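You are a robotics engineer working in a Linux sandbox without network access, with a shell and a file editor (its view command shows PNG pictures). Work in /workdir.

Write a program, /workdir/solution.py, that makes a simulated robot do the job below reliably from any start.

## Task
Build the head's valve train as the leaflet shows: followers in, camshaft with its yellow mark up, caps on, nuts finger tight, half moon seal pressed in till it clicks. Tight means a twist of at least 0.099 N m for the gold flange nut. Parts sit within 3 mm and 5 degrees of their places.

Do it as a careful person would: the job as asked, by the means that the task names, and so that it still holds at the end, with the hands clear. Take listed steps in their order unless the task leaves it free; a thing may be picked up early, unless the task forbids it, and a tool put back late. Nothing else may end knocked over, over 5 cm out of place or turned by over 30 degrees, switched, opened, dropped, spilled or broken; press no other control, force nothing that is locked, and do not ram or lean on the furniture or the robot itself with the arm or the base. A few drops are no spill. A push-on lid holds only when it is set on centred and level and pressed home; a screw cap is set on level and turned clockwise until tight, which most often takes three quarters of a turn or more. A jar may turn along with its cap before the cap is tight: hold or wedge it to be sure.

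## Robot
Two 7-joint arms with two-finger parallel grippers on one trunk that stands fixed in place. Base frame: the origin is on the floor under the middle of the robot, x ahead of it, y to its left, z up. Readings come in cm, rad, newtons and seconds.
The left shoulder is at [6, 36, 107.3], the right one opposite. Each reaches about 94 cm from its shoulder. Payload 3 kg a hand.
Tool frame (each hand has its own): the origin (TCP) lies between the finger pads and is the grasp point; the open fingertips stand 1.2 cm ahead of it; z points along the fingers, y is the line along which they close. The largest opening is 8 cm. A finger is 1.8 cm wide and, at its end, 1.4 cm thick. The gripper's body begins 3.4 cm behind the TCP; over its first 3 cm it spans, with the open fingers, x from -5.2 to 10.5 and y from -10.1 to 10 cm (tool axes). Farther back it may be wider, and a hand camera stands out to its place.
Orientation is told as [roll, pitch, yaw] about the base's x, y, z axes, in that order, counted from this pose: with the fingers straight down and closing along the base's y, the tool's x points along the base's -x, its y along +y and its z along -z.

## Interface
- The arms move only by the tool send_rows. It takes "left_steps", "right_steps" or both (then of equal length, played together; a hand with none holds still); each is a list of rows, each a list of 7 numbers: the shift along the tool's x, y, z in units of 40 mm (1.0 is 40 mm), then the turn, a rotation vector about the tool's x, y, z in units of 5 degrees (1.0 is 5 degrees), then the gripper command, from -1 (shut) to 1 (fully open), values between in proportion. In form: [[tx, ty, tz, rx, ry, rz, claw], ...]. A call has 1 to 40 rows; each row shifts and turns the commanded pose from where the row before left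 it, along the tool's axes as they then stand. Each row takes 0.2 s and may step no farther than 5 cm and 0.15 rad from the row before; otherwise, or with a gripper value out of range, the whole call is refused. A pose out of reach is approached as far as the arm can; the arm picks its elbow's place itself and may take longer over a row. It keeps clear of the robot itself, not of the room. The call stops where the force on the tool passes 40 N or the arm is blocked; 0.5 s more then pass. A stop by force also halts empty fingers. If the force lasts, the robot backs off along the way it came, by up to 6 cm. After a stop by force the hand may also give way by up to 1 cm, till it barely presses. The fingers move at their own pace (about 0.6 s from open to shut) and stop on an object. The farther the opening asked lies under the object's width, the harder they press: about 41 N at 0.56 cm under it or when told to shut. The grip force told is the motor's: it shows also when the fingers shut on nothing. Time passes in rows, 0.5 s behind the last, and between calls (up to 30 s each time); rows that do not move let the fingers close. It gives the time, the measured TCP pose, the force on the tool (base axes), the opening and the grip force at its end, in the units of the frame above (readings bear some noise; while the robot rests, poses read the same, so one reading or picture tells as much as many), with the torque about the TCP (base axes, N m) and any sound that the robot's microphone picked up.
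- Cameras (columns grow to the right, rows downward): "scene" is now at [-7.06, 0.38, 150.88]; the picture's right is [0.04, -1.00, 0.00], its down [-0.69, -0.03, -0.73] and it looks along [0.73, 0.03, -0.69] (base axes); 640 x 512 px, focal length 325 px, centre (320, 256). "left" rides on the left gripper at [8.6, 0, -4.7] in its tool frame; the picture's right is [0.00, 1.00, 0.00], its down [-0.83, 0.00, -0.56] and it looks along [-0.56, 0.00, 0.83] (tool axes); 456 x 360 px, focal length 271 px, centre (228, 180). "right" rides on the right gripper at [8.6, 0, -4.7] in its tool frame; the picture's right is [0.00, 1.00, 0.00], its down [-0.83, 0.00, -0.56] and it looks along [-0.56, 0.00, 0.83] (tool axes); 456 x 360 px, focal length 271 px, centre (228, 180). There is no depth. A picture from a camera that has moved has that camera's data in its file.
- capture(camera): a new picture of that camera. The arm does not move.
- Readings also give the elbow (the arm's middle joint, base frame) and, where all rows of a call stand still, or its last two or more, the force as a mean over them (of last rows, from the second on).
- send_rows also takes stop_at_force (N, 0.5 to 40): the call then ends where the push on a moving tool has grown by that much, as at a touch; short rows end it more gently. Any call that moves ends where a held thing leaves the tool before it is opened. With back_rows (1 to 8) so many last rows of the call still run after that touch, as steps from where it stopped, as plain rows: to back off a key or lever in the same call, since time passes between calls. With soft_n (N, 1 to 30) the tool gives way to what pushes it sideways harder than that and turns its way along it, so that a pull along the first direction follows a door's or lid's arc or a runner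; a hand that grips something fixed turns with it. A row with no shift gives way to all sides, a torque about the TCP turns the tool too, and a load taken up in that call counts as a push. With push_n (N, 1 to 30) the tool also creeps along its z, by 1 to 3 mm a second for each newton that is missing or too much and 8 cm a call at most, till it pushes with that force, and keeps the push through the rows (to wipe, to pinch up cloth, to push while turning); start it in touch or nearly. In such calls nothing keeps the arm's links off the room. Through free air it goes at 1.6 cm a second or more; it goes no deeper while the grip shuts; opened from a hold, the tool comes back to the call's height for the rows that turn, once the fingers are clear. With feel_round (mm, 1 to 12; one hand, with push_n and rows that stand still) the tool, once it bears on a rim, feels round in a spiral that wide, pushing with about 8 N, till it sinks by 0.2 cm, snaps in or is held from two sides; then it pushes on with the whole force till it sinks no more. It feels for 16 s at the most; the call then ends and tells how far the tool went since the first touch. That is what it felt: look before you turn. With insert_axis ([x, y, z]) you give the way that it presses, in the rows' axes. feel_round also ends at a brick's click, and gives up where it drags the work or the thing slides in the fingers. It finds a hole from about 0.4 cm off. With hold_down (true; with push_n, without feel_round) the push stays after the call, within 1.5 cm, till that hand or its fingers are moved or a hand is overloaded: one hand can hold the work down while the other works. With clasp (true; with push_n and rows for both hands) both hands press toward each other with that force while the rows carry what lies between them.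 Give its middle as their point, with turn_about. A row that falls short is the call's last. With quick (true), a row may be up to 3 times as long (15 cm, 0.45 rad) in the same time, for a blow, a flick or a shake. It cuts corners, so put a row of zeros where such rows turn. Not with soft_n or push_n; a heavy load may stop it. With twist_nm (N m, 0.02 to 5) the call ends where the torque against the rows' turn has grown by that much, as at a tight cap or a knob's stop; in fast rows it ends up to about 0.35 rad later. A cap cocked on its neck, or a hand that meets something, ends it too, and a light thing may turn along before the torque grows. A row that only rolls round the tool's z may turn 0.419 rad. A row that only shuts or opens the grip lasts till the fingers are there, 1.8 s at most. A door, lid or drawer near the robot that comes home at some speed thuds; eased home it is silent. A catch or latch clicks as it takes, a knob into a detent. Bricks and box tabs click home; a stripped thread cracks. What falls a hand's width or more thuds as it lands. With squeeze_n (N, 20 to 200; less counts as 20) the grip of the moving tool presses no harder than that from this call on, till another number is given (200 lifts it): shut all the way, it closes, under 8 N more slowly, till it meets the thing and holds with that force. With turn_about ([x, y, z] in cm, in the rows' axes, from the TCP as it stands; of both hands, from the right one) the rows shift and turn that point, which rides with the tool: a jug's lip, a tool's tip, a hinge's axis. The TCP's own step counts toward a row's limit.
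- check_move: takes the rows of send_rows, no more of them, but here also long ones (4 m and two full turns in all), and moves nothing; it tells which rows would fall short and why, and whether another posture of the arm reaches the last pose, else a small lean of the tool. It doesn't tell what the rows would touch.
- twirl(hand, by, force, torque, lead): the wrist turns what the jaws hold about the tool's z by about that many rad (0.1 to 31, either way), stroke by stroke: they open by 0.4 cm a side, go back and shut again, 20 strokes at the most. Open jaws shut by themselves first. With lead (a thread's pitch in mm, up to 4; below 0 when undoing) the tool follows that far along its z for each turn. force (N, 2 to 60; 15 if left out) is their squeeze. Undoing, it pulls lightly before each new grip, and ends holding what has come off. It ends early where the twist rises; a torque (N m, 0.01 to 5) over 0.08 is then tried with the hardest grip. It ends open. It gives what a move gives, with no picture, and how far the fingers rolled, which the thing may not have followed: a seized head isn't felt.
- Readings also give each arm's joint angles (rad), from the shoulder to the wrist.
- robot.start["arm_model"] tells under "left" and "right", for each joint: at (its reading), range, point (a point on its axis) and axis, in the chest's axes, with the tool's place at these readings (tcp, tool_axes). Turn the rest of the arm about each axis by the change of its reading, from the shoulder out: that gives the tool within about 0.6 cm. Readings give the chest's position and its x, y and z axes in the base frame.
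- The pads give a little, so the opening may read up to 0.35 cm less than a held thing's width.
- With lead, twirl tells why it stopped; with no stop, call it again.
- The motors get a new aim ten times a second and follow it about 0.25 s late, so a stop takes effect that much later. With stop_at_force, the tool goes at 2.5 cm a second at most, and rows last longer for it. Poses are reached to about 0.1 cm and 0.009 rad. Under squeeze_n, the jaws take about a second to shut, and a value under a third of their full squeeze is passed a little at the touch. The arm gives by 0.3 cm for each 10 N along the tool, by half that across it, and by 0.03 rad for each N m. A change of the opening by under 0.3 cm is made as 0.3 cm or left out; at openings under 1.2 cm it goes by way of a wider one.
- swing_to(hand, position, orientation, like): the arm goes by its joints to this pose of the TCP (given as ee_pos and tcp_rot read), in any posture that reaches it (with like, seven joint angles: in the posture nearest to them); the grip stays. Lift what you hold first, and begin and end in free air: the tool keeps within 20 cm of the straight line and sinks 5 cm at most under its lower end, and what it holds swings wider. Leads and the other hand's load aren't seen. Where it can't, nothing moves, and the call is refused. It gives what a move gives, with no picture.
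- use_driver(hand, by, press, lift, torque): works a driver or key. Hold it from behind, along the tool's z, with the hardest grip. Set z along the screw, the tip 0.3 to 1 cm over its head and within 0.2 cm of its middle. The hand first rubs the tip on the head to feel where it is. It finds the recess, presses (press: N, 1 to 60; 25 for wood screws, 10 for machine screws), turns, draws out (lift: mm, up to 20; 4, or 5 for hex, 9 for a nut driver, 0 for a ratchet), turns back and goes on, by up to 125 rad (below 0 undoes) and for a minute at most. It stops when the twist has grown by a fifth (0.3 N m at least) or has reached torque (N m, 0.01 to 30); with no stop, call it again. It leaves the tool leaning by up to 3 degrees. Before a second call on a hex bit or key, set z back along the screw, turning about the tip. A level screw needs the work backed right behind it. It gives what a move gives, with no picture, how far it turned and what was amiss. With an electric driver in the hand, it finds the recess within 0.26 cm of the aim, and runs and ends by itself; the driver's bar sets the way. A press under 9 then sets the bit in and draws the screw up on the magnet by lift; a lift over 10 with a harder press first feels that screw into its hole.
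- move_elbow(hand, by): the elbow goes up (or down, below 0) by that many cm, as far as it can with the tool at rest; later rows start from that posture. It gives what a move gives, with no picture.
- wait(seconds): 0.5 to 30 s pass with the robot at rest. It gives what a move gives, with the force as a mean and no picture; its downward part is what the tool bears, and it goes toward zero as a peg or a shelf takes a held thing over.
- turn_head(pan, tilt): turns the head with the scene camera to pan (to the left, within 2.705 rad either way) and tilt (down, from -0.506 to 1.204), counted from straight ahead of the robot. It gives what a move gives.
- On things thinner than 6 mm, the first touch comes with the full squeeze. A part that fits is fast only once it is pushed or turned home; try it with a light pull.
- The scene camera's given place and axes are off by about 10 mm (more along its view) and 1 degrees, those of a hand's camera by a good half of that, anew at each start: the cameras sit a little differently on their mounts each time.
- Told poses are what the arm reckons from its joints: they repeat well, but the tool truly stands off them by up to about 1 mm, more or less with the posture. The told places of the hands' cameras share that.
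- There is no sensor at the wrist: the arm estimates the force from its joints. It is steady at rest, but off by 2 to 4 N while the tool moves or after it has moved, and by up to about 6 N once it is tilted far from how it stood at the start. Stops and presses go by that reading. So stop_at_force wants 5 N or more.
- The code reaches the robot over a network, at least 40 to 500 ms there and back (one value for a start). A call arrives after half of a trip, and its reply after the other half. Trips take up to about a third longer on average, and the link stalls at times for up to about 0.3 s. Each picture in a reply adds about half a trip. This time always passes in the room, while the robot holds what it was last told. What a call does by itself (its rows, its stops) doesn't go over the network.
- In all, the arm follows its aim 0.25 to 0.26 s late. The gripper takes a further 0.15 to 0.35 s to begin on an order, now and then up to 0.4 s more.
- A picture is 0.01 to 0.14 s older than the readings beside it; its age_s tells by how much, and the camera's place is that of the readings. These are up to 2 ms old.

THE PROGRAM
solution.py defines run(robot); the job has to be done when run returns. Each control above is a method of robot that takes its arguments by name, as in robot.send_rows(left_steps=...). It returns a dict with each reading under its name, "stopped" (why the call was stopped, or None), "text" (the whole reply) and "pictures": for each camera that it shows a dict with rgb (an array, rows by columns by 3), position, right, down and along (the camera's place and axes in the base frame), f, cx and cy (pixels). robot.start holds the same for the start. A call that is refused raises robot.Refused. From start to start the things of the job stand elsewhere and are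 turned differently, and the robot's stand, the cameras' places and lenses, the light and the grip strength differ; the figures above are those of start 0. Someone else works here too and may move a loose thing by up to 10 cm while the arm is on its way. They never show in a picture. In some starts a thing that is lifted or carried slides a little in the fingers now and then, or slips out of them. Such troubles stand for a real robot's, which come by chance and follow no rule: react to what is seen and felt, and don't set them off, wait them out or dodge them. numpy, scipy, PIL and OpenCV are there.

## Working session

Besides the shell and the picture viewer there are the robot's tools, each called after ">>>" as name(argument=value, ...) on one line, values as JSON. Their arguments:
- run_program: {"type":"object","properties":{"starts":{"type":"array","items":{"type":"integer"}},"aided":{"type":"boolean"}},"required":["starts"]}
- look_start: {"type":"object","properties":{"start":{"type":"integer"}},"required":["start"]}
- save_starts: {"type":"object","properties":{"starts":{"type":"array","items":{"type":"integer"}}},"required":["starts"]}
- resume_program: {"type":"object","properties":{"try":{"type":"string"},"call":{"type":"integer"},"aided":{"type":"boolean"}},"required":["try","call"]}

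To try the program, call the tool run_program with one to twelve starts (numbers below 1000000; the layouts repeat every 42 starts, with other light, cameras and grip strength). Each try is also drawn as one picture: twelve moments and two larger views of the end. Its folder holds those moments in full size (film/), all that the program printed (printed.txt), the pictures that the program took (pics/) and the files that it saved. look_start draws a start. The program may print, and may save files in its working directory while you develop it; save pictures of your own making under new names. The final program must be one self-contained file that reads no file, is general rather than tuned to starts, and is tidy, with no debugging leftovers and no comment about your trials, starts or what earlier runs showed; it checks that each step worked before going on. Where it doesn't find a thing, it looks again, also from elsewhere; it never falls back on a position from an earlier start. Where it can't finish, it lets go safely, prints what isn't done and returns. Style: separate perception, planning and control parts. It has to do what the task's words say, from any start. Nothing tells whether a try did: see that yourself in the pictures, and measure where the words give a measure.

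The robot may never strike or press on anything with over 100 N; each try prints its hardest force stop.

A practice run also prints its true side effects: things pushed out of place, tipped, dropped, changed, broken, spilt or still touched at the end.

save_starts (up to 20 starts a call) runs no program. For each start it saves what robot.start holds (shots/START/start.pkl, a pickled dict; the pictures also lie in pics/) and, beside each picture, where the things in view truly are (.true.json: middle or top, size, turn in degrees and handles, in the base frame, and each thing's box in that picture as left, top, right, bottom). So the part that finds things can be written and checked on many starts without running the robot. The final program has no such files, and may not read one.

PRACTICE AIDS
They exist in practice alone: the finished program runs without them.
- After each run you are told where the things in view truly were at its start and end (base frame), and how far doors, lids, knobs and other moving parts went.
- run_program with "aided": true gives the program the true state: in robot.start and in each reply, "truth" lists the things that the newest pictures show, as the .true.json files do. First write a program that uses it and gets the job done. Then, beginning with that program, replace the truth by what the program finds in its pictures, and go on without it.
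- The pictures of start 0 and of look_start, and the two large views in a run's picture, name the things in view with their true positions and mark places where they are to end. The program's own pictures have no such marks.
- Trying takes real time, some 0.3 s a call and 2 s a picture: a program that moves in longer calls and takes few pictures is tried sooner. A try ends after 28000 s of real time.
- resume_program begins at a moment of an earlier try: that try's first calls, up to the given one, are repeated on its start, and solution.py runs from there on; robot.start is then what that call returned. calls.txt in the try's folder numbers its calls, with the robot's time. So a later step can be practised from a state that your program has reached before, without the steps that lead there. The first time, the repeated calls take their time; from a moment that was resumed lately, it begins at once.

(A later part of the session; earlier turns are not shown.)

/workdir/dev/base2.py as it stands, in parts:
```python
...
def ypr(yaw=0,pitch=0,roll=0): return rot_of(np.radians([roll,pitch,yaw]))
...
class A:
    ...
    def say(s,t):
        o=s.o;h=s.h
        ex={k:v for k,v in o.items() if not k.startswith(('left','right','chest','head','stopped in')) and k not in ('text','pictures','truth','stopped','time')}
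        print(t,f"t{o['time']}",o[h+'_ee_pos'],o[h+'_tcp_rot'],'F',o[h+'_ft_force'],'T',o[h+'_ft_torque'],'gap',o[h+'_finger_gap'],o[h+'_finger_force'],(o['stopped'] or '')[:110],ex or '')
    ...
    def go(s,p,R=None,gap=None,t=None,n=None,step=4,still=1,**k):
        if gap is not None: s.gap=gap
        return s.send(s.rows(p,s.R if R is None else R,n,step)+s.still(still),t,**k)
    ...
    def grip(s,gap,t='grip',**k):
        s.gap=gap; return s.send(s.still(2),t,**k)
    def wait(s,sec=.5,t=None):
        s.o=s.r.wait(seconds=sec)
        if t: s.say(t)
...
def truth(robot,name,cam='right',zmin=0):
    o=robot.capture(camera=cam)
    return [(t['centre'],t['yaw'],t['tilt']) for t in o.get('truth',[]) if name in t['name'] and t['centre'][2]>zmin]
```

```bash
cd /workdir; ls; ls dev runs; cat dev/base2.py; cat dev/tools.py
```

```text
dev
pics
runs
shots
solution.py
start0
summ.py
view
dev:
Q.pkl
ba0.py
base.py
base2.py
e1.py
e2.py
e3.py
e4.py
e5.py
e6.py
e7.py
e8.py
mont.py
sheet.py
tools.py

runs:
002_start1
005_start0
006_start0
007_start0
008_start0
009_start0
010_start0
011_start0
012_start0
import numpy as np, pickle, time
from scipy.spatial.transform import Rotation as Rot
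np.set_printoptions(precision=3,suppress=True,linewidth=170)
R0=np.diag([-1.,1.,-1.])
def rot_of(rpy): return Rot.from_euler('xyz',rpy).as_matrix()@R0
def ypr(yaw=0,pitch=0,roll=0): return rot_of(np.radians([roll,pitch,yaw]))
LOG=[]
def save(): pickle.dump(LOG,open('log.pkl','wb'))
class A:
    def __init__(s,robot,h):
        s.r=robot; s.h=h; s.o=robot.start; s.gap=s.o[h+'_finger_gap']; s.sync()
        if s.o[h+'_finger_force']>10: s.gap=0
    def pose(s): return np.array(s.o[s.h+'_ee_pos'],float), rot_of(s.o[s.h+'_tcp_rot'])
    def sync(s): s.p,s.R=s.pose()
    def say(s,t):
        o=s.o;h=s.h
        ex={k:v for k,v in o.items() if not k.startswith(('left','right','chest','head','stopped in')) and k not in ('text','pictures','truth','stopped','time')}
        print(t,f"t{o['time']}",o[h+'_ee_pos'],o[h+'_tcp_rot'],'F',o[h+'_ft_force'],'T',o[h+'_ft_torque'],'gap',o[h+'_finger_gap'],o[h+'_finger_force'],(o['stopped'] or '')[:110],ex or '')
    def rows(s,p,R,n=None,step=4):
        rv=Rot.from_matrix(s.R.T@R).as_rotvec(); d=np.array(p)-s.p
        n=n or int(max(1,np.ceil(np.linalg.norm(d)/step),np.ceil(np.linalg.norm(rv)/0.14)))
        rows=[[*map(float,(s.R@Rot.from_rotvec(rv*i/n).as_matrix()).T@d/n/4),*map(float,np.degrees(rv/n)/5),s.gap/4-1] for i in range(n)]
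        s.p,s.R=np.array(p,float),R
        return rows
    def send(s,rows,t=None,**k):
        s.o=s.r.send_rows(**{s.h+'_steps':rows},**k)
        if s.o['stopped'] or 'push_n' in k or 'soft_n' in k or np.linalg.norm(s.pose()[0]-s.p)>.3: s.sync()
        if t: s.say(t)
        return s.o
    def still(s,n): return [[0,0,0,0,0,0,s.gap/4-1]]*n
    def go(s,p,R=None,gap=None,t=None,n=None,step=4,still=1,**k):
        if gap is not None: s.gap=gap
        return s.send(s.rows(p,s.R if R is None else R,n,step)+s.still(still),t,**k)
    def by(s,d,**k): return s.go(s.p+d,**k)
    def fine(s,p,R=None,tol=.03):
        s.go(p,R,still=2)
        for i in range(5):
            e=s.pose()[0]-p
            if np.linalg.norm(e[:2])<tol: break
            s.p=s.p+e*.7
            s.send(s.rows(p+np.array([0,0,.2]),s.R)+s.rows(p,s.R)+s.still(2))
        print('   fine',i,s.pose()[0]-p,Rot.from_matrix(s.pose()[1]@s.R.T).as_rotvec())
    def grip(s,gap,t='grip',**k):
        s.gap=gap; return s.send(s.still(2),t,**k)
    def wait(s,sec=.5,t=None):
        s.o=s.r.wait(seconds=sec)
        if t: s.say(t)
    def shot(s,name):
        rec=dict(s.r.capture(camera=s.h)['pictures'][s.h]); rec.update(name=name,cam=s.h,tcp=s.pose()); LOG.append(rec); save()
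    def twirl(s,t='twirl',**k):
        s.o=s.r.twirl(hand=s.h,**k); s.sync(); s.gap=s.o[s.h+'_finger_gap']; s.say(t)
def truth(robot,name,cam='right',zmin=0):
    o=robot.capture(camera=cam)
    return [(t['centre'],t['yaw'],t['tilt']) for t in o.get('truth',[]) if name in t['name'] and t['centre'][2]>zmin]
import pickle,cv2,numpy as np
def load(run): return pickle.load(open(f'/workdir/runs/{run}/log.pkl','rb'))
def ray(p,u,v):
    d=np.array(p['along'])+(u-p['cx'])/p['f']*np.array(p['right'])+(v-p['cy'])/p['f']*np.array(p['down'])
    return np.array(p['position'],float),d/np.linalg.norm(d)
def proj(p,X):
    d=np.asarray(X,float)-p['position']; z=d@p['along']
    return np.stack([p['cx']+p['f']*(d@p['right'])/z,p['cy']+p['f']*(d@p['down'])/z],-1)
def tri(obs):
    A=np.zeros((3,3));b=np.zeros(3)
    for p,u,v in obs:
        o,d=ray(p,u,v);M=np.eye(3)-np.outer(d,d);A+=M;b+=M@o
    X=np.linalg.solve(A,b)
    return X,[np.round(proj(p,X)-(u,v),1) for p,u,v in obs]
def ortho(p,z,x0,x1,y0,y1,s=20):
    xs=np.arange(x1,x0,-1/s);ys=np.arange(y1,y0,-1/s)
    G=np.stack([*np.meshgrid(xs,ys,indexing='ij'),np.full((len(xs),len(ys)),z)],-1)
    uv=(proj(p,G)-0.5).astype(np.float32)
    return cv2.remap(p['rgb'],uv[...,0],uv[...,1],cv2.INTER_CUBIC)
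def save(n,im): cv2.imwrite(f'/workdir/view/{n}.png',np.ascontiguousarray(im[...,::-1]) if im.ndim==3 else im)
```

```bash
cd /workdir; cat dev/ba0.py; cat dev/sheet.py; cat summ.py; ls shots/0 shots/0/pics; cat shots/0/pics/000_scene.true.json | head -80
```

```text
import sys; sys.path.insert(0,'/workdir/dev')
from tools import *
from base import *
from scipy.optimize import least_squares
from scipy.ndimage import map_coordinates
np.set_printoptions(precision=3,suppress=True,linewidth=150)
L=[p for p in load('006_start0') if p['name'][0] in 'LR']
H=np.array([[79.35+x,-1+y,82.0] for x in (4.3,-4.3) for y in (13.4,4.3,-4.3,-13.4)])
def blobs(p):
    g=cv2.cvtColor(p['rgb'],cv2.COLOR_RGB2GRAY).astype(np.float32)
    out=[]
    for k,X in enumerate(H):
        c=proj(p,X)
        if not(12<c[0]<444 and 12<c[1]<348): continue
        J=np.stack([proj(p,X+[.1,0,0])-c,proj(p,X+[0,.1,0])-c],1)*10
        # rectified patch
        s=20; a=np.arange(-44,45)/s
        G=np.stack(np.meshgrid(a,a,indexing='ij'),-1)
        uv=proj(p,np.concatenate([G+X[:2],np.full(G.shape[:2]+(1,),X[2])],-1))-.5
        P=map_coordinates(g,[uv[...,1],uv[...,0]],order=1,mode='nearest').astype(np.float32)
        r=np.hypot(*np.meshgrid(np.arange(-16,17),np.arange(-16,17)))/s
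        T=np.clip((r-.5)*10+.5,0,1).astype(np.float32)
        m=cv2.matchTemplate(P,T,cv2.TM_CCOEFF_NORMED); i,j=np.unravel_index(m.argmax(),m.shape)
        if m.max()<.8: continue
        C=X+[(i-28)/s,(j-28)/s,0]
        th=np.linspace(0,2*np.pi,32,endpoint=False); D=np.stack([np.cos(th),np.sin(th),0*th],-1)
        for it in range(3):
            rr=np.linspace(.25,.8,23)
            uv=proj(p,C+rr[None,:,None]*D[:,None])-.5
            V=map_coordinates(g,[uv[...,1],uv[...,0]],order=1); d=np.clip(np.diff(V,axis=1),0,None)**2
            e=(d*(rr[1:]+rr[:-1])/2).sum(1)/(d.sum(1)+1e-6)
            A=np.c_[D[:,:2],np.ones(32)]; sol=np.linalg.lstsq(A,e,rcond=None)[0]; C=C+[sol[0],sol[1],0]
        res=np.std(e-A@sol)
        if res<.025: out.append((k,proj(p,C),sol[2],res))
    return out
obs=[(i,k,uv) for i,p in enumerate(L) for k,uv,r,res in blobs(p)]
print(len(obs),[ (p['name'],len(blobs(p))) for p in L], np.median([r for p in L for k,uv,r,res in blobs(p)]))
def corr(p,m,dv=np.zeros(6)):
    R=np.stack([p['right'],p['down'],p['along']],1)
    R2=Rot.from_rotvec(dv[3:]).as_matrix()@R@Rot.from_rotvec(m[3:6]).as_matrix()
    q=dict(p);q['position']=p['position']+R@m[:3]+dv[:3];q['right'],q['down'],q['along']=R2.T;q['f']=p['f']*(1+m[6]);return q
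def fit(lens,free):
    def f(x):
        X=x[:24].reshape(8,3);m={'left':x[24:32].copy(),'right':x[32:40].copy()};dv=x[40:].reshape(-1,6)
        if not lens:
            for v in m.values(): v[6:]=0
        Q=[corr(p,m[p['cam']],dv[i]*free) for i,p in enumerate(L)]
        r=[]
        for i,k,uv in obs:
            u=proj(Q[i],X[k])-(228,180); u=u*(1+m[L[i]['cam']][7]*(u@u)/270.6**2)+(228,180); r.append((u-uv)/.15)
        return np.r_[np.ravel(r),(dv/[.04,.04,.04,.001,.001,.001]).ravel(),x[[30,31,38,39]]*1]
    x=least_squares(f,np.r_[H.ravel(),np.zeros(16+6*len(L))],loss='soft_l1').x
    r=f(x)[:2*len(obs)]*.15
    print('lens',lens,'free',free,'rms',r.std(),np.median(abs(r)));print(x[24:32],x[32:40]);print(x[:24].reshape(8,3))
    if free: print(x[40:].reshape(-1,6)*[1,1,1,100,100,100])
    return x
if __name__=='__main__':
    fit(0,0);fit(1,0);x=fit(0,1);fit(1,1)
    Q={p['name']:corr(p,np.r_[x[24:30] if p['cam']=='left' else x[32:38],0],x[40:].reshape(-1,6)[i]) for i,p in enumerate(L)}
    for p in load('006_start0'):
        if p['name'] not in Q: Q[p['name']]=corr(p,np.r_[x[32:38],0])
    pickle.dump(Q,open('/workdir/dev/Q.pkl','wb'))
import sys; sys.path.insert(0,'/workdir/dev')
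from tools import *
# sheet.py run cols crop(h) [first last]
L=load(sys.argv[1]); cols=int(sys.argv[2]); hh=int(sys.argv[3])
if len(sys.argv)>4: L=L[int(sys.argv[4]):int(sys.argv[5])]
ims=[]
for p in L:
    im=np.ascontiguousarray(p['rgb'][::-1,::-1][:hh]) if p['cam']!='scene' else cv2.resize(p['rgb'],(456,360))[:hh].copy()
    cv2.putText(im,str(p['name']),(4,hh-8),0,0.6,(255,255,0),2); ims.append(im)
while len(ims)%cols: ims.append(0*ims[0])
save('a',np.vstack([np.hstack(ims[i:i+cols]) for i in range(0,len(ims),cols)]))
import json,pickle,numpy as np,collections,os
for s in range(200):
    if not os.path.exists(f'shots/{s}'): continue
    d=pickle.load(open(f'shots/{s}/start.pkl','rb'))
    T=json.load(open(f'shots/{s}/pics/000_scene.true.json'))['things']
    g=collections.defaultdict(list)
    for t in T: g[t['name']].append(t)
    out=f"{s:2d} L{np.round(d['left_ee_pos'])} R{np.round(d['right_ee_pos'])} "
    for n,l in g.items():
        c=np.mean([t['centre'] for t in l],0)
        out+=f"| {n[-8:]} {len(l)} {np.round(c,1)} {l[0]['yaw']:.0f} "
    print(out)
shots/0:
pics
start.pkl

shots/0/pics:
000_left.json
000_left.png
000_left.true.json
000_right.json
000_right.png
000_right.true.json
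000_scene.json
000_scene.png
000_scene.true.json
{"time_s": 0.0, "things": [{"name": "cam follower", "centre": [65.1, 27.5, 74.3], "size": [3.0, 3.0, 2.6], "yaw": -95.0, "tilt": 0, "foot_top_z": [73.0, 75.6], "box": [243, 270, 253, 282]}, {"name": "cam follower", "centre": [64.6, 21.3, 74.3], "size": [3.0, 3.0, 2.6], "yaw": -95.0, "tilt": 0, "foot_top_z": [73.0, 75.6], "box": [261, 272, 272, 283]}, {"name": "cam follower", "centre": [71.1, 26.9, 74.3], "size": [3.0, 3.0, 2.6], "yaw": -95.0, "tilt": 0, "foot_top_z": [73.0, 75.6], "box": [248, 258, 258, 269]}, {"name": "cam follower", "centre": [70.5, 20.8, 74.3], "size": [3.0, 3.0, 2.6], "yaw": -95.0, "tilt": 0, "foot_top_z": [73.0, 75.6], "box": [266, 259, 276, 270]}, {"name": "cam follower", "centre": [77.1, 26.4, 74.3], "size": [3.0, 3.0, 2.6], "yaw": -95.0, "tilt": 0, "foot_top_z": [73.0, 75.6], "box": [253, 246, 262, 257]}, {"name": "cam follower", "centre": [76.5, 20.2, 74.3], "size": [3.0, 3.0, 2.6], "yaw": -95.0, "tilt": 0, "foot_top_z": [73.0, 75.6], "box": [270, 247, 279, 258]}, {"name": "new camshaft", "centre": [64.5, -1.0, 76.2], "size": [30.8, 6.7, 6.7], "yaw": -90.0, "tilt": 0, "foot_top_z": [72.8, 79.5], "box": [287, 263, 387, 286]}, {"name": "cam cap", "centre": [70.5, -27.6, 73.8], "size": [1.6, 6.8, 2.1], "yaw": -2.0, "tilt": 0, "foot_top_z": [72.8, 74.9], "box": [404, 263, 427, 271]}, {"name": "cam cap", "centre": [75.1, -27.8, 73.8], "size": [1.6, 6.8, 2.1], "yaw": -2.0, "tilt": 0, "foot_top_z": [72.8, 74.9], "box": [403, 253, 424, 261]}, {"name": "cam cap", "centre": [79.7, -27.9, 73.8], "size": [1.6, 6.8, 2.1], "yaw": -2.0, "tilt": 0, "foot_top_z": [72.8, 74.9], "box": [401, 244, 422, 252]}, {"name": "gold flange nut", "centre": [61.4, -22.9, 73.3], "size": [1.3, 1.5, 1.1], "yaw": -92.0, "tilt": 0,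 "foot_top_z": [72.8, 73.9]}, {"name": "gold flange nut", "centre": [61.3, -27.4, 73.3], "size": [1.3, 1.5, 1.1], "yaw": -92.0, "tilt": 0, "foot_top_z": [72.8, 73.9]}, {"name": "gold flange nut", "centre": [61.2, -31.9, 73.3], "size": [1.3, 1.5, 1.1], "yaw": -92.0, "tilt": 0, "foot_top_z": [72.8, 73.9]}, {"name": "gold flange nut", "centre": [66.0, -23.0, 73.3], "size": [1.3, 1.5, 1.1], "yaw": -92.0, "tilt": 0, "foot_top_z": [72.8, 73.9]}, {"name": "gold flange nut", "centre": [65.9, -27.5, 73.3], "size": [1.3, 1.5, 1.1], "yaw": -92.0, "tilt": 0, "foot_top_z": [72.8, 73.9]}, {"name": "gold flange nut", "centre": [65.8, -32.0, 73.3], "size": [1.3, 1.5, 1.1], "yaw": -92.0, "tilt": 0, "foot_top_z": [72.8, 73.9]}]}
```

View /workdir/start0/pics/000_scene.png

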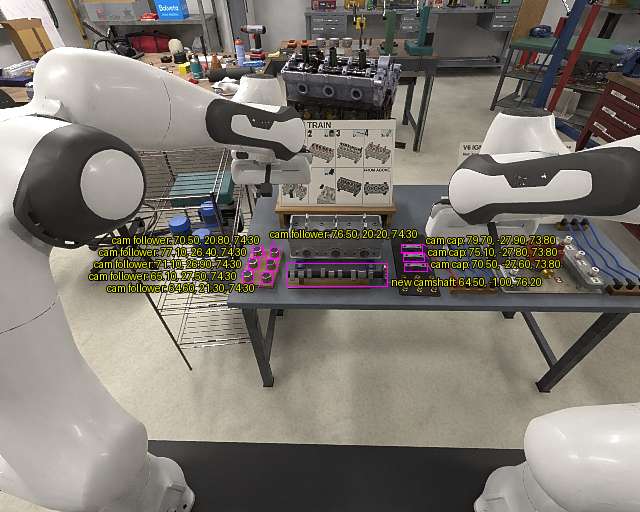

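```bash
cd /workdir; python summ.py | cut -c1-260; cat dev/e8.py; cat dev/e6.py
```

```text
 0 L[ 68.  16. 104.] R[ 45. -29. 105.] | follower 6 [70.8 23.8 74.3] -95 | camshaft 1 [64.5 -1.  76.2] -90 | cam cap 3 [ 75.1 -27.8  73.8] -2 | ange nut 6 [ 63.6 -27.4  73.3] -92 
 1 L[ 68.  16. 107.] R[ 57. -33. 106.] | follower 6 [68.6 24.5 74.3] -95 | camshaft 1 [64.8 -0.2 76.2] -88 | cam cap 3 [ 74.4 -27.5  73.8] 3 | ange nut 6 [ 62.9 -28.2  73.3] -87 
 2 L[ 59.  18. 108.] R[ 45. -25. 104.] | follower 6 [75.  24.4 74.3] -84 | camshaft 1 [62.7 -0.1 76.2] -90 | cam cap 3 [ 76.8 -28.2  73.8] 2 | ange nut 6 [ 65.3 -28.6  73.3] -88 
 3 L[ 55.  23. 104.] R[ 52. -31. 110.] | follower 6 [71.6 22.7 74.3] -92 | camshaft 1 [63.5 -0.8 76.2] -99 | cam cap 3 [ 75.5 -25.4  73.8] 0 | ange nut 6 [ 64.  -25.5  73.3] -90 
 4 L[ 48.  19. 104.] R[ 55. -25. 108.] | follower 6 [72.4 24.7 74.3] -84 | camshaft 1 [61.9 -0.2 76.2] -91 | cam cap 3 [ 74.9 -25.9  73.8] 3 | ange nut 6 [ 63.4 -26.5  73.3] -87 
 5 L[ 65.  22. 104.] R[ 55. -29. 104.] | follower 6 [69.7 23.6 74.3] -81 | camshaft 1 [63.3 -1.3 76.2] -94 | cam cap 3 [ 76.5 -27.5  73.8] -4 | ange nut 6 [ 65.1 -26.8  73.3] -94 
 6 L[ 48.   7. 104.] R[ 42. -33. 105.] | follower 6 [77.4 12.7 74.3] -85 | camshaft 1 [ 61.7 -11.6  76.2] -89 | cam cap 3 [ 76.9 -36.6  73.8] 2 | ange nut 6 [ 65.4 -37.1  73.3] -88 
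 7 L[ 48.  19. 105.] R[ 58. -19. 105.] | follower 6 [70.5 33.1 74.3] -86 | camshaft 1 [64.1  7.4 76.2] -87 | cam cap 3 [ 73.5 -17.2  73.8] -1 | ange nut 6 [ 62.  -17.   73.3] -91 
 8 L[ 49.  16. 113.] R[ 48. -25. 113.] | follower 6 [73.4 22.4 74.3] -85 | camshaft 1 [64.3 -1.3 76.2] -89 | cam cap 3 [ 77.3 -26.1  73.8] 4 | ange nut 6 [ 65.8 -27.   73.3] -86 
 9 L[ 54.  16. 106.] R[ 49. -29. 112.] | follower 6 [73.4 23.9 74.3] -98 | camshaft 1 [63.8 -0.9 76.2] -82 | cam cap 3 [ 76.3 -26.7  73.8] 2 | ange nut 6 [ 64.8 -27.   73.3] -88 
10 L[ 58.  21. 104.] R[ 54. -32. 107.] | follower 6 [76.9 24.5 74.3] -85 | camshaft 1 [62.4 -0.1 76.2] -95 | cam cap 3 [ 76.2 -28.1  73.8] 0 | ange nut 6 [ 64.7 -28.1  73.3] -90 
11 L[ 56.   4. 104.] R[ 53. -42. 106.] | follower 6 [72.9 12.1 74.3] -96 | camshaft 1 [ 63.  -12.6  76.2] -86 | cam cap 3 [ 78.9 -37.1  73.8] 3 | ange nut 6 [ 67.5 -37.6  73.3] -87 
12 L[ 67.  15. 109.] R[ 47. -27. 113.] | follower 6 [68.2 23.8 74.3] -93 | camshaft 1 [64.6 -0.4 76.2] -84 | cam cap 3 [ 79.2 -27.1  73.8] 5 | ange nut 6 [ 67.8 -28.2  73.3] -85 
13 L[ 54.  15. 113.] R[ 50. -22. 112.] | follower 6 [70.6 23.1 74.3] -87 | camshaft 1 [64.2 -1.3 76.2] -94 | cam cap 3 [ 76.5 -26.3  73.8] -4 | ange nut 6 [ 65.  -25.5  73.3] -94 
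14 L[ 42.  57. 106.] R[ 44. -37. 108.] | follower 6 [77.3 12.6 74.3] -103 | camshaft 1 [ 61.7 -12.8  76.2] -91 | cam cap 3 [ 76.1 -36.8  73.8] 0 | ange nut 6 [ 64.6 -36.8  73.3] -90 
15 L[ 67.  15. 103.] R[ 56. -34. 103.] | follower 6 [67.5 21.2 74.3] -86 | camshaft 1 [61.4 -2.5 76.2] -92 | cam cap 3 [ 74.8 -27.9  73.8] -4 | ange nut 6 [ 63.3 -27.2  73.3] -94 
16 L[ 48.  -8. 103.] R[ 40. -57. 111.] | follower 6 [ 64.2 -12.3  74.3] -78 | camshaft 1 [ 49.5 -37.4  76.2] -95 | cam cap 3 [ 61.1 -61.8  73.8] -1 | ange nut 6 [ 49.6 -61.6  73.3] -91 
17 L[ 55.  11. 113.] R[ 53. -27. 110.] | follower 6 [77.  24.2 74.3] -85 | camshaft 1 [62.7 -2.2 76.2] -84 | cam cap 3 [ 74.  -27.5  73.8] 3 | ange nut 6 [ 62.5 -28.2  73.3] -87 
18 L[ 58.  23. 105.] R[ 47. -26. 105.] | follower 6 [69.3 23.2 74.3] -96 | camshaft 1 [62.9 -1.8 76.2] -87 | cam cap 3 [ 74.4 -26.7  73.8] -4 | ange nut 6 [ 63.  -25.9  73.3] -94 
19 L[ 66.  20. 108.] R[ 49. -23. 111.] | follower 6 [72.  22.1 74.3] -92 | camshaft 1 [63.9 -1.2 76.2] -92 | cam cap 3 [ 74.2 -27.1  73.8] 5 | ange nut 6 [ 62.8 -28.   73.3] -85 
20 L[ 41.   3. 110.] R[ 45. -36. 106.] | follower 6 [78.   2.6 74.3] -92 | camshaft 1 [ 64.7 -20.8  76.2] -95 | cam cap 3 [ 77.8 -45.4  73.8] -3 | ange nut 6 [ 66.3 -44.9  73.3] -93 
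21 L[ 62.  15. 109.] R[ 51. -29. 107.] | follower 6 [68.9 23.4 74.3] -89 | camshaft 1 [63.6 -1.4 76.2] -82 | cam cap 3 [ 78.7 -26.1  73.8] 2 | ange nut 6 [ 67.2 -26.5  73.3] -88 
22 L[ 66.  14. 110.] R[ 50. -26. 106.] | follower 6 [69.4 22.4 74.3] -86 | camshaft 1 [63.9 -2.6 76.2] -87 | cam cap 3 [ 76.  -27.7  73.8] -1 | ange nut 6 [ 64.5 -27.5  73.3] -91 
23 L[ 61.  16. 106.] R[ 52. -30. 108.] | follower 6 [70.8 23.3 74.3] -91 | camshaft 1 [64.4  0.2 76.2] -89 | cam cap 3 [ 77.3 -26.3  73.8] 4 | ange nut 6 [ 65.9 -27.2  73.3] -86 
24 L[ 58.  23. 109.] R[ 47. -32. 106.] | follower 6 [73.7 23.2 74.3] -86 | camshaft 1 [61.6 -0.5 76.2] -89 | cam cap 3 [ 73.9 -28.8  73.8] 0 | ange nut 6 [ 62.4 -28.7  73.3] -90 
25 L[ 51.  15. 112.] R[ 45. -26. 110.] | follower 6 [73.2 23.6 74.3] -103 | camshaft 1 [62.6 -1.2 76.2] -90 | cam cap 3 [ 74.7 -25.8  73.8] 1 | ange nut 6 [ 63.3 -26.   73.3] -89 
26 L[ 61.  23. 112.] R[ 47. -20. 105.] | follower 6 [72.2 23.1 74.3] -91 | camshaft 1 [65.5  0.  76.2] -89 | cam cap 3 [ 77.4 -24.   73.8] 0 | ange nut 6 [ 65.9 -24.   73.3] -90 
27 L[ 49.  18. 107.] R[ 61. -29. 111.] | follower 6 [68.9 23.2 74.3] -90 | camshaft 1 [63.3 -0.3 76.2] -85 | cam cap 3 [ 76.1 -26.9  73.8] -5 | ange nut 6 [ 64.6 -25.8  73.3] -95 
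28 L[ 48.   7. 104.] R[ 43. -34. 107.] | follower 6 [74.4 12.4 74.3] -87 | camshaft 1 [ 64.2 -11.7  76.2] -89 | cam cap 3 [ 76.4 -37.3  73.8] 1 | ange nut 6 [ 64.9 -37.6  73.3] -89 
29 L[ 60.  14. 110.] R[ 54. -33. 108.] | follower 6 [68.5 24.2 74.3] -96 | camshaft 1 [62.2 -2.8 76.2] -88 | cam cap 3 [ 76.6 -27.6  73.8] -3 | ange nut 6 [ 65.1 -26.9  73.3] -93 
30 L[ 63.  24. 105.] R[ 57. -29. 106.] | follower 6 [73.4 24.7 74.3] -85 | camshaft 1 [63.4 -0.4 76.2] -86 | cam cap 3 [ 73.5 -25.3  73.8] 0 | ange nut 6 [ 62.  -25.4  73.3] -90 
31 L[ 54.  14. 106.] R[ 48. -23. 112.] | follower 6 [70.6 23.5 74.3] -99 | camshaft 1 [62.5 -2.4 76.2] -93 | cam cap 3 [ 76.9 -28.2  73.8] 1 | ange nut 6 [ 65.4 -28.6  73.3] -89 
32 L[ 59.  19. 109.] R[ 61. -33. 113.] | follower 6 [68.5 23.8 74.3] -94 | camshaft 1 [61.9  0.  76.2] -87 | cam cap 3 [ 77.  -28.3  73.8] 0 | ange nut 6 [ 65.5 -28.2  73.3] -90 
33 L[ 55.  12. 110.] R[ 51. -24. 113.] | follower 6 [70.9 22.8 74.3] -81 | camshaft 1 [63.1 -1.2 76.2] -91 | cam cap 3 [ 76.6 -27.7  73.8] 1 | ange nut 6 [ 65.1 -28.   73.3] -89 
34 L[ 54.  20. 108.] R[ 48. -21. 104.] | follower 6 [67.7 24.5 74.3] -88 | camshaft 1 [63.1 -0.9 76.2] -84 | cam cap 3 [ 75.3 -27.5  73.8] 1 | ange nut 6 [ 63.8 -27.6  73.3] -89 
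35 L[ 51.  20. 105.] R[ 45. -26. 113.] | follower 6 [66.8 22.4 74.3] -91 | camshaft 1 [64.3 -1.5 76.2] -92 | cam cap 3 [ 76.7 -27.5  73.8] 1 | ange nut 6 [ 65.2 -27.8  73.3] -89 
36 L[ 55.  23. 105.] R[ 50. -24. 112.] | follower 6 [70.4 22.  74.3] -94 | camshaft 1 [63.  -1.7 76.2] -88 | cam cap 3 [ 76.4 -27.4  73.8] -1 | ange nut 6 [ 64.9 -27.2  73.3] -91 
37 L[ 59.  20. 105.] R[ 49. -25. 108.] | follower 6 [70.2 24.2 74.3] -93 | camshaft 1 [62.4  0.1 76.2] -90 | cam cap 3 [ 74.6 -26.7  73.8] -1 | ange nut 6 [ 63.1 -26.4  73.3] -91 
38 L[ 54.  20. 113.] R[ 53. -25. 108.] | follower 6 [68.5 21.8 74.3] -90 | camshaft 1 [65.1 -1.3 76.2] -91 | cam cap 3 [ 76.5 -26.5  73.8] -5 | ange nut 6 [ 65.  -25.5  73.3] -95 
39 L[ 51.  14. 109.] R[ 55. -25. 112.] | follower 6 [66.9 23.5 74.3] -87 | camshaft 1 [64.5 -1.6 76.2] -90 | cam cap 3 [ 74.4 -26.5  73.8] -1 | ange nut 6 [ 62.9 -26.2  73.3] -91 
40 L[ 41.   5. 111.] R[ 49. -40. 106.] | follower 6 [72.2 13.  74.3] -93 | camshaft 1 [ 62.9 -11.   76.2] -84 | cam cap 3 [ 76.2 -37.   73.8] -3 | ange nut 6 [ 64.8 -36.4  73.3] -93 
41 L[ 41.   3. 111.] R[ 42. -34. 106.] | follower 6 [75.  13.  74.3] -82 | camshaft 1 [ 62.7 -12.1  76.2] -92 | cam cap 3 [ 74.3 -36.9  73.8] -3 | ange nut 6 [ 62.8 -36.3  73.3] -93 
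42 L[ 50.  13. 113.] R[ 53. -31. 108.] | follower 6 [70.8 23.8 74.3] -95 | camshaft 1 [64.5 -1.  76.2] -90 | cam cap 3 [ 75.1 -27.8  73.8] -2 | ange nut 6 [ 63.6 -27.4  73.3] -92 
48 L[ 63.  13. 110.] R[ 45. -32. 112.] | follower 6 [77.4 12.7 74.3] -85 | camshaft 1 [ 61.7 -11.6  76.2] -89 | cam cap 3 [ 76.9 -36.6  73.8] 2 | ange nut 6 [ 65.4 -37.1  73.3] -88 
56 L[ 42.  57. 107.] R[ 45. -28. 103.] | follower 6 [77.3 12.6 74.3] -103 | camshaft 1 [ 61.7 -12.8  76.2] -91 | cam cap 3 [ 76.1 -36.8  73.8] 0 | ange nut 6 [ 64.6 -36.8  73.3] -90 
58 L[ 48.  -2. 103.] R[ 37. -39. 112.] | follower 6 [ 64.2 -12.3  74.3] -78 | camshaft 1 [ 49.5 -37.4  76.2] -95 | cam cap 3 [ 61.1 -61.8  73.8] -1 | ange nut 6 [ 49.6 -61.6  73.3] -91 
62 L[ 48.   7. 105.] R[ 39. -39. 104.] | follower 6 [78.   2.6 74.3] -92 | camshaft 1 [ 64.7 -20.8  76.2] -95 | cam cap 3 [ 77.8 -45.4  73.8] -3 | ange nut 6 [ 66.3 -44.9  73.3] -93 
100 L[ 48.  -1. 112.] R[ 41. -56. 112.] | follower 6 [ 64.2 -12.3  74.3] -78 | camshaft 1 [ 49.5 -37.4  76.2] -95 | cam cap 3 [ 61.1 -61.8  73.8] -1 | ange nut 6 [ 49.6 -61.6  73.3] -91 
def run(robot):
    r=A(robot,'right'); r.say('start')
    c=np.array([77.14,-10.57,87.7])
    r.go(c,ypr(0),gap=2.2,t='ready')
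    r.grip(0,squeeze_n=200)
    for i in range(1,32):
        r.go(c,ypr(-4*i),still=2)
        o=r.o; print(i*4,round(np.degrees(o['right_tcp_rot'][2]),1),o['right_ft_torque'],o['right_ft_force'],o['right_finger_gap'],truth(robot,'nut',zmin=80) if i%2==0 and i>8 else '') if 4*i<=88 else None
        if i==22: break
    r.grip(2.2); r.wait(t='open')
    # free strokes with a tilted tool
    for k in range(2):
        r.go(c+[0,0,3],ypr(80,-20),t='tilted')
        rows=[]
        for a in range(72,-41,-8): rows+=r.rows(c+[0,0,3],ypr(a,-20))
        r.send(rows,'free',twist_nm=0.06)
        r.go(c+[0,0,3],ypr(0,-20))
        for a in range(1,6): r.go(c+[0,0,3],ypr(-4*a,-20),still=2); print(r.o['right_ft_torque'])
def run(robot):
    l=A(robot,'left'); r=A(robot,'right')
    l.go([55,40,105],ypr())
    R=ypr(90)
    r.go([64.5,-4.35,92],R,gap=4.5); r.wait(t='empty'); r.shot('pre')
    r.fine(np.array([64.5,-4.35,76.5])); r.shot('at')
    r.grip(0); r.shot('held')
    r.by([0,0,2],n=4); r.wait(t='lifted'); r.shot('lifted')
    r.go([64.5,-4.35,94],step=2); r.go([79.54,-5.75,94],step=2); r.wait(t='over'); r.shot('over')
    r.fine(np.array([79.54,-5.75,86.5])); r.shot('near')
    r.by([0,0,-2.6],n=13,stop_at_force=12,t='down'); r.wait(t='w'); r.shot('down')
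    r.grip(3.4); r.shot('released')
    r.by([0,0,10]); r.shot('after')
    # cap: gripped across its thickness
    R=ypr(88)
    r.go([70.5,-27.6,94],R,gap=3.4); r.go([70.5,-27.6,80]); r.shot('cap pre')
    r.fine(np.array([70.5,-27.6,74.7])); r.grip(0); r.shot('cap held')
    r.by([0,0,18]); r.go([79.54,-10.5,93],ypr(0)); r.shot('cap over')
    r.fine(np.array([79.54,-10.5,89.6])); r.shot('cap near')
    r.by([0,0,-3.8],n=19,stop_at_force=8,t='down'); r.wait(t='w'); r.shot('cap down')
    r.grip(2.6); r.shot('cap rel'); r.by([0,0,7]); r.shot('cap after')
    r.go([65.9,-27.5,94],ypr(-2),gap=2.6); r.go([65.9,-27.5,78]); r.shot('nut pre')
    r.fine(np.array([65.9,-27.5,74.3])); r.grip(0); r.shot('nut held')
    r.by([0,0,19]); r.go([77.14,-10.5,93],ypr(0))
    r.fine(np.array([77.14,-10.5,89.3])); r.shot('nut near')
    r.by([0,0,-1.5],n=10,stop_at_force=6,t='down'); r.wait(t='w'); r.shot('nut down')
```

```bash
cd /workdir; cat > dev/e9.py <<'EOF'
def run(robot):
    r=A(robot,'right'); r.say('start')
    c=np.array([77.14,-10.57,87.6])
    r.go(c,ypr(0),gap=2.2,t='ready')
    for rep,sq in enumerate((20,20,200,200)):
        r.grip(0,squeeze_n=sq); r.wait(1)
        for i in range(1,13):
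            r.go(c,ypr(-10*i),still=2)
            o=r.o; print(rep,i*10,round(np.degrees(o['right_tcp_rot'][2]),1),o['right_ft_torque'],o['right_ft_force'],o['right_finger_gap'],o['right_finger_force'],o['stopped'],[l for l in o['text'].split('\n') if 'sound' in l.lower() or 'heard' in l.lower()],truth(robot,'nut',zmin=80) if i%2==0 else '')
        r.grip(2.4); r.wait(t='open')
        r.go(c,ypr(0))
EOF
cat dev/base2.py dev/e9.py > solution.py
```

```text
(no output)
```

>>> resume_program(try="runs/011_start0", call=93, aided=true)

```text
start 0: the program ran to its end; ended at 393 s after 93 calls; force stops 0; side effects: none; picture: runs/013_start0/film.png
truly, at the start (base frame, cm): cam follower middle [65.1, 27.5, 74.3], turned -95.0 degrees; cam follower middle [64.6, 21.3, 74.3], turned -95.0 degrees; cam follower middle [71.1, 26.9, 74.3], turned -95.0 degrees; cam follower middle [70.5, 20.8, 74.3], turned -95.0 degrees; cam follower middle [77.1, 26.4, 74.3], turned -95.0 degrees; cam follower middle [76.5, 20.2, 74.3], turned -95.0 degrees; new camshaft middle [64.5, -1.0, 76.2], turned -90.0 degrees; cam cap middle [70.5, -27.6, 73.8], turned -2.0 degrees; cam cap middle [75.1, -27.8, 73.8], turned -2.0 degrees; cam cap middle [79.7, -27.9, 73.8], turned -2.0 degrees; gold flange nut middle [61.4, -22.9, 73.3], turned -92.0 degrees; gold flange nut middle [61.3, -27.4, 73.3], turned -92.0 degrees; gold flange nut middle [61.2, -31.9, 73.3], turned -92.0 degrees; gold flange nut middle [66.0, -23.0, 73.3], turned -92.0 degrees; gold flange nut middle [65.9, -27.5, 73.3], turned -92.0 degrees; gold flange nut middle [65.8, -32.0, 73.3], turned -92.0 degrees
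truly, at the end (base frame, cm): cam follower middle [65.1, 27.5, 74.3], turned -95.0 degrees; cam follower middle [64.6, 21.3, 74.3], turned -95.0 degrees; cam follower middle [71.1, 26.9, 74.3], turned -95.0 degrees; cam follower middle [70.5, 20.8, 74.3], turned -95.0 degrees; cam follower middle [77.1, 26.4, 74.3], turned -95.0 degrees; cam follower middle [76.5, 20.2, 74.3], turned -95.0 degrees; new camshaft middle [79.5, -2.5, 84.0], turned -90.0 degrees; cam cap middle [79.5, -10.7, 85.1], turned -90.0 degrees; cam cap middle [75.1, -27.8, 73.8], turned -2.0 degrees; cam cap middle [79.7, -27.9, 73.8], turned -2.0 degrees; gold flange nut middle [77.1, -10.6, 86.6], turned 173.0 degrees; half moon seal middle [86.2, -28.1, 73.7], turned -92.0 degrees; camshaft rest middle [64.7, 1.1, 73.8], turned -90.0 degrees; cam cap board middle [74.2, -27.7, 72.8], turned -92.0 degrees; valve train leaflet middle [104.4, -1.0, 94.3], turned -90.0 degrees; follower block middle [70.8, 23.9, 72.7], turned -95.0 degrees
41.3 None [] [([77.1, -10.6, 86.6], 175.0, 0)]
2 50 -49.8 [0.33, 0.0, 0.12] [-1.4, -4.4, 0.0] 1.34 41.0 None [] 
2 60 -59.9 [0.21, 0.18, 0.19] [-0.9, -4.9, 0.9] 1.39 40.7 None [] [([77.1, -10.6, 86.6], 174.0, 0)]
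2 70 -70.1 [0.21, 0.19, 0.03] [-2.4, -5.1, -0.2] 1.39 41.5 None [] 
2 80 -80.2 [0.1, 0.12, -0.13] [-3.4, -2.6, 1.7] 1.34 41.5 None [] [([77.1, -10.6, 86.6], 174.0, 0)]
2 90 -90.5 [0.29, 0.18, -0.17] [-0.5, -3.8, -0.5] 1.26 41.1 None [] 
2 100 -99.6 [0.27, 0.16, 0.16] [-0.9, -1.3, 0.6] 1.25 41.3 None [] [([77.1, -10.6, 86.6], 174.0, 0)]
2 110 -109.5 [0.03, -0.1, 0.11] [-2.1, 1.1, 0.0] 1.34 40.9 None [] 
2 120 -119.7 [-0.02, 0.17, 0.12] [-3.6, 0.9, -0.5] 1.39 41.3 None [] [([77.1, -10.6, 86.6], 174.0, 0)]
grip t358.9 [77.19, -10.52, 87.63] [0.0, -0.007, -2.091] F [1.5, 0.5, -1.0] T [0.11, 0.26, -0.03] gap 2.39 0.0  {'stops so far': '4, the hardest at 50 N'}
open t360.1 [77.19, -10.52, 87.63] [0.0, -0.007, -2.091] F [1.5, 0.5, -1.0] T [0.1, 0.26, -0.03] gap 2.39 0.0  {'stops so far': '4, the hardest at 50 N'}
grip t365.4 [77.18, -10.57, 87.62] [-0.004, 0.0, 0.002] F [-0.6, -3.0, -0.3] T [0.19, 0.22, -0.08] gap 1.39 40.8  {'stops so far': '4, the hardest at 50 N'}
3 10 -10.2 [0.08, 0.18, 0.1] [-0.7, -2.7, 0.7] 1.39 40.6 None [] 
3 20 -20.1 [0.18, 0.11, -0.1] [2.3, -2.0, -0.3] 1.34 40.7 None [] [([77.1, -10.6, 86.6], 174.0, 0)]
3 30 -30.2 [-0.07, 0.18, -0.25] [0.0, -3.0, 0.4] 1.27 40.9 None [] 
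3 40 -39.6 [0.3, 0.34, 0.27] [-0.3, -4.1, 0.3] 1.26 41.0 None [] [([77.1, -10.6, 86.6], 174.0, 0)]
3 50 -49.7 [0.18, 0.12, 0.15] [-2.3, -4.5, -0.2] 1.33 41.3 None [] 
3 60 -59.8 [0.05, -0.02, 0.02] [-1.5, -2.6, -1.2] 1.39 40.4 None [] [([77.1, -10.6, 86.6], 173.0, 0)]
3 70 -70.1 [0.12, 0.26, -0.13] [-3.3, -4.0, 1.2] 1.4 40.6 None [] 
3 80 -80.0 [0.16, 0.09, -0.08] [-2.8, -1.4, -0.4] 1.36 41.4 None [] [([77.1, -10.6, 86.6], 173.0, 0)]
3 90 -90.4 [0.09, 0.24, -0.25] [-2.7, -2.4, 1.3] 1.27 41.5 None [] 
3 100 -99.7 [0.13, 0.03, 0.22] [-1.7, -0.8, -0.5] 1.24 40.3 None [] [([77.1, -10.6, 86.6], 173.0, 0)]
3 110 -109.7 [0.0, 0.09, 0.23] [-2.0, -0.2, -0.3] 1.33 41.1 None [] 
3 120 -119.6 [0.3, 0.05, 0.18] [1.7, 1.3, -1.1] 1.38 41.4 None [] [([77.1, -10.6, 86.6], 173.0, 0)]
grip t388.2 [77.19, -10.57, 87.61] [0.0, 0.0, -2.098] F [0.3, 0.6, -0.1] T [0.02, 0.17, 0.04] gap 2.38 0.0  {'stops so far': '4, the hardest at 50 N'}
open t389.4 [77.19, -10.57, 87.62] [0.0, 0.0, -2.098] F [0.3, 0.6, 0.0] T [0.02, 0.17, 0.04] gap 2.38 0.0  {'stops so far': '4, the hardest at 50 N'}
```

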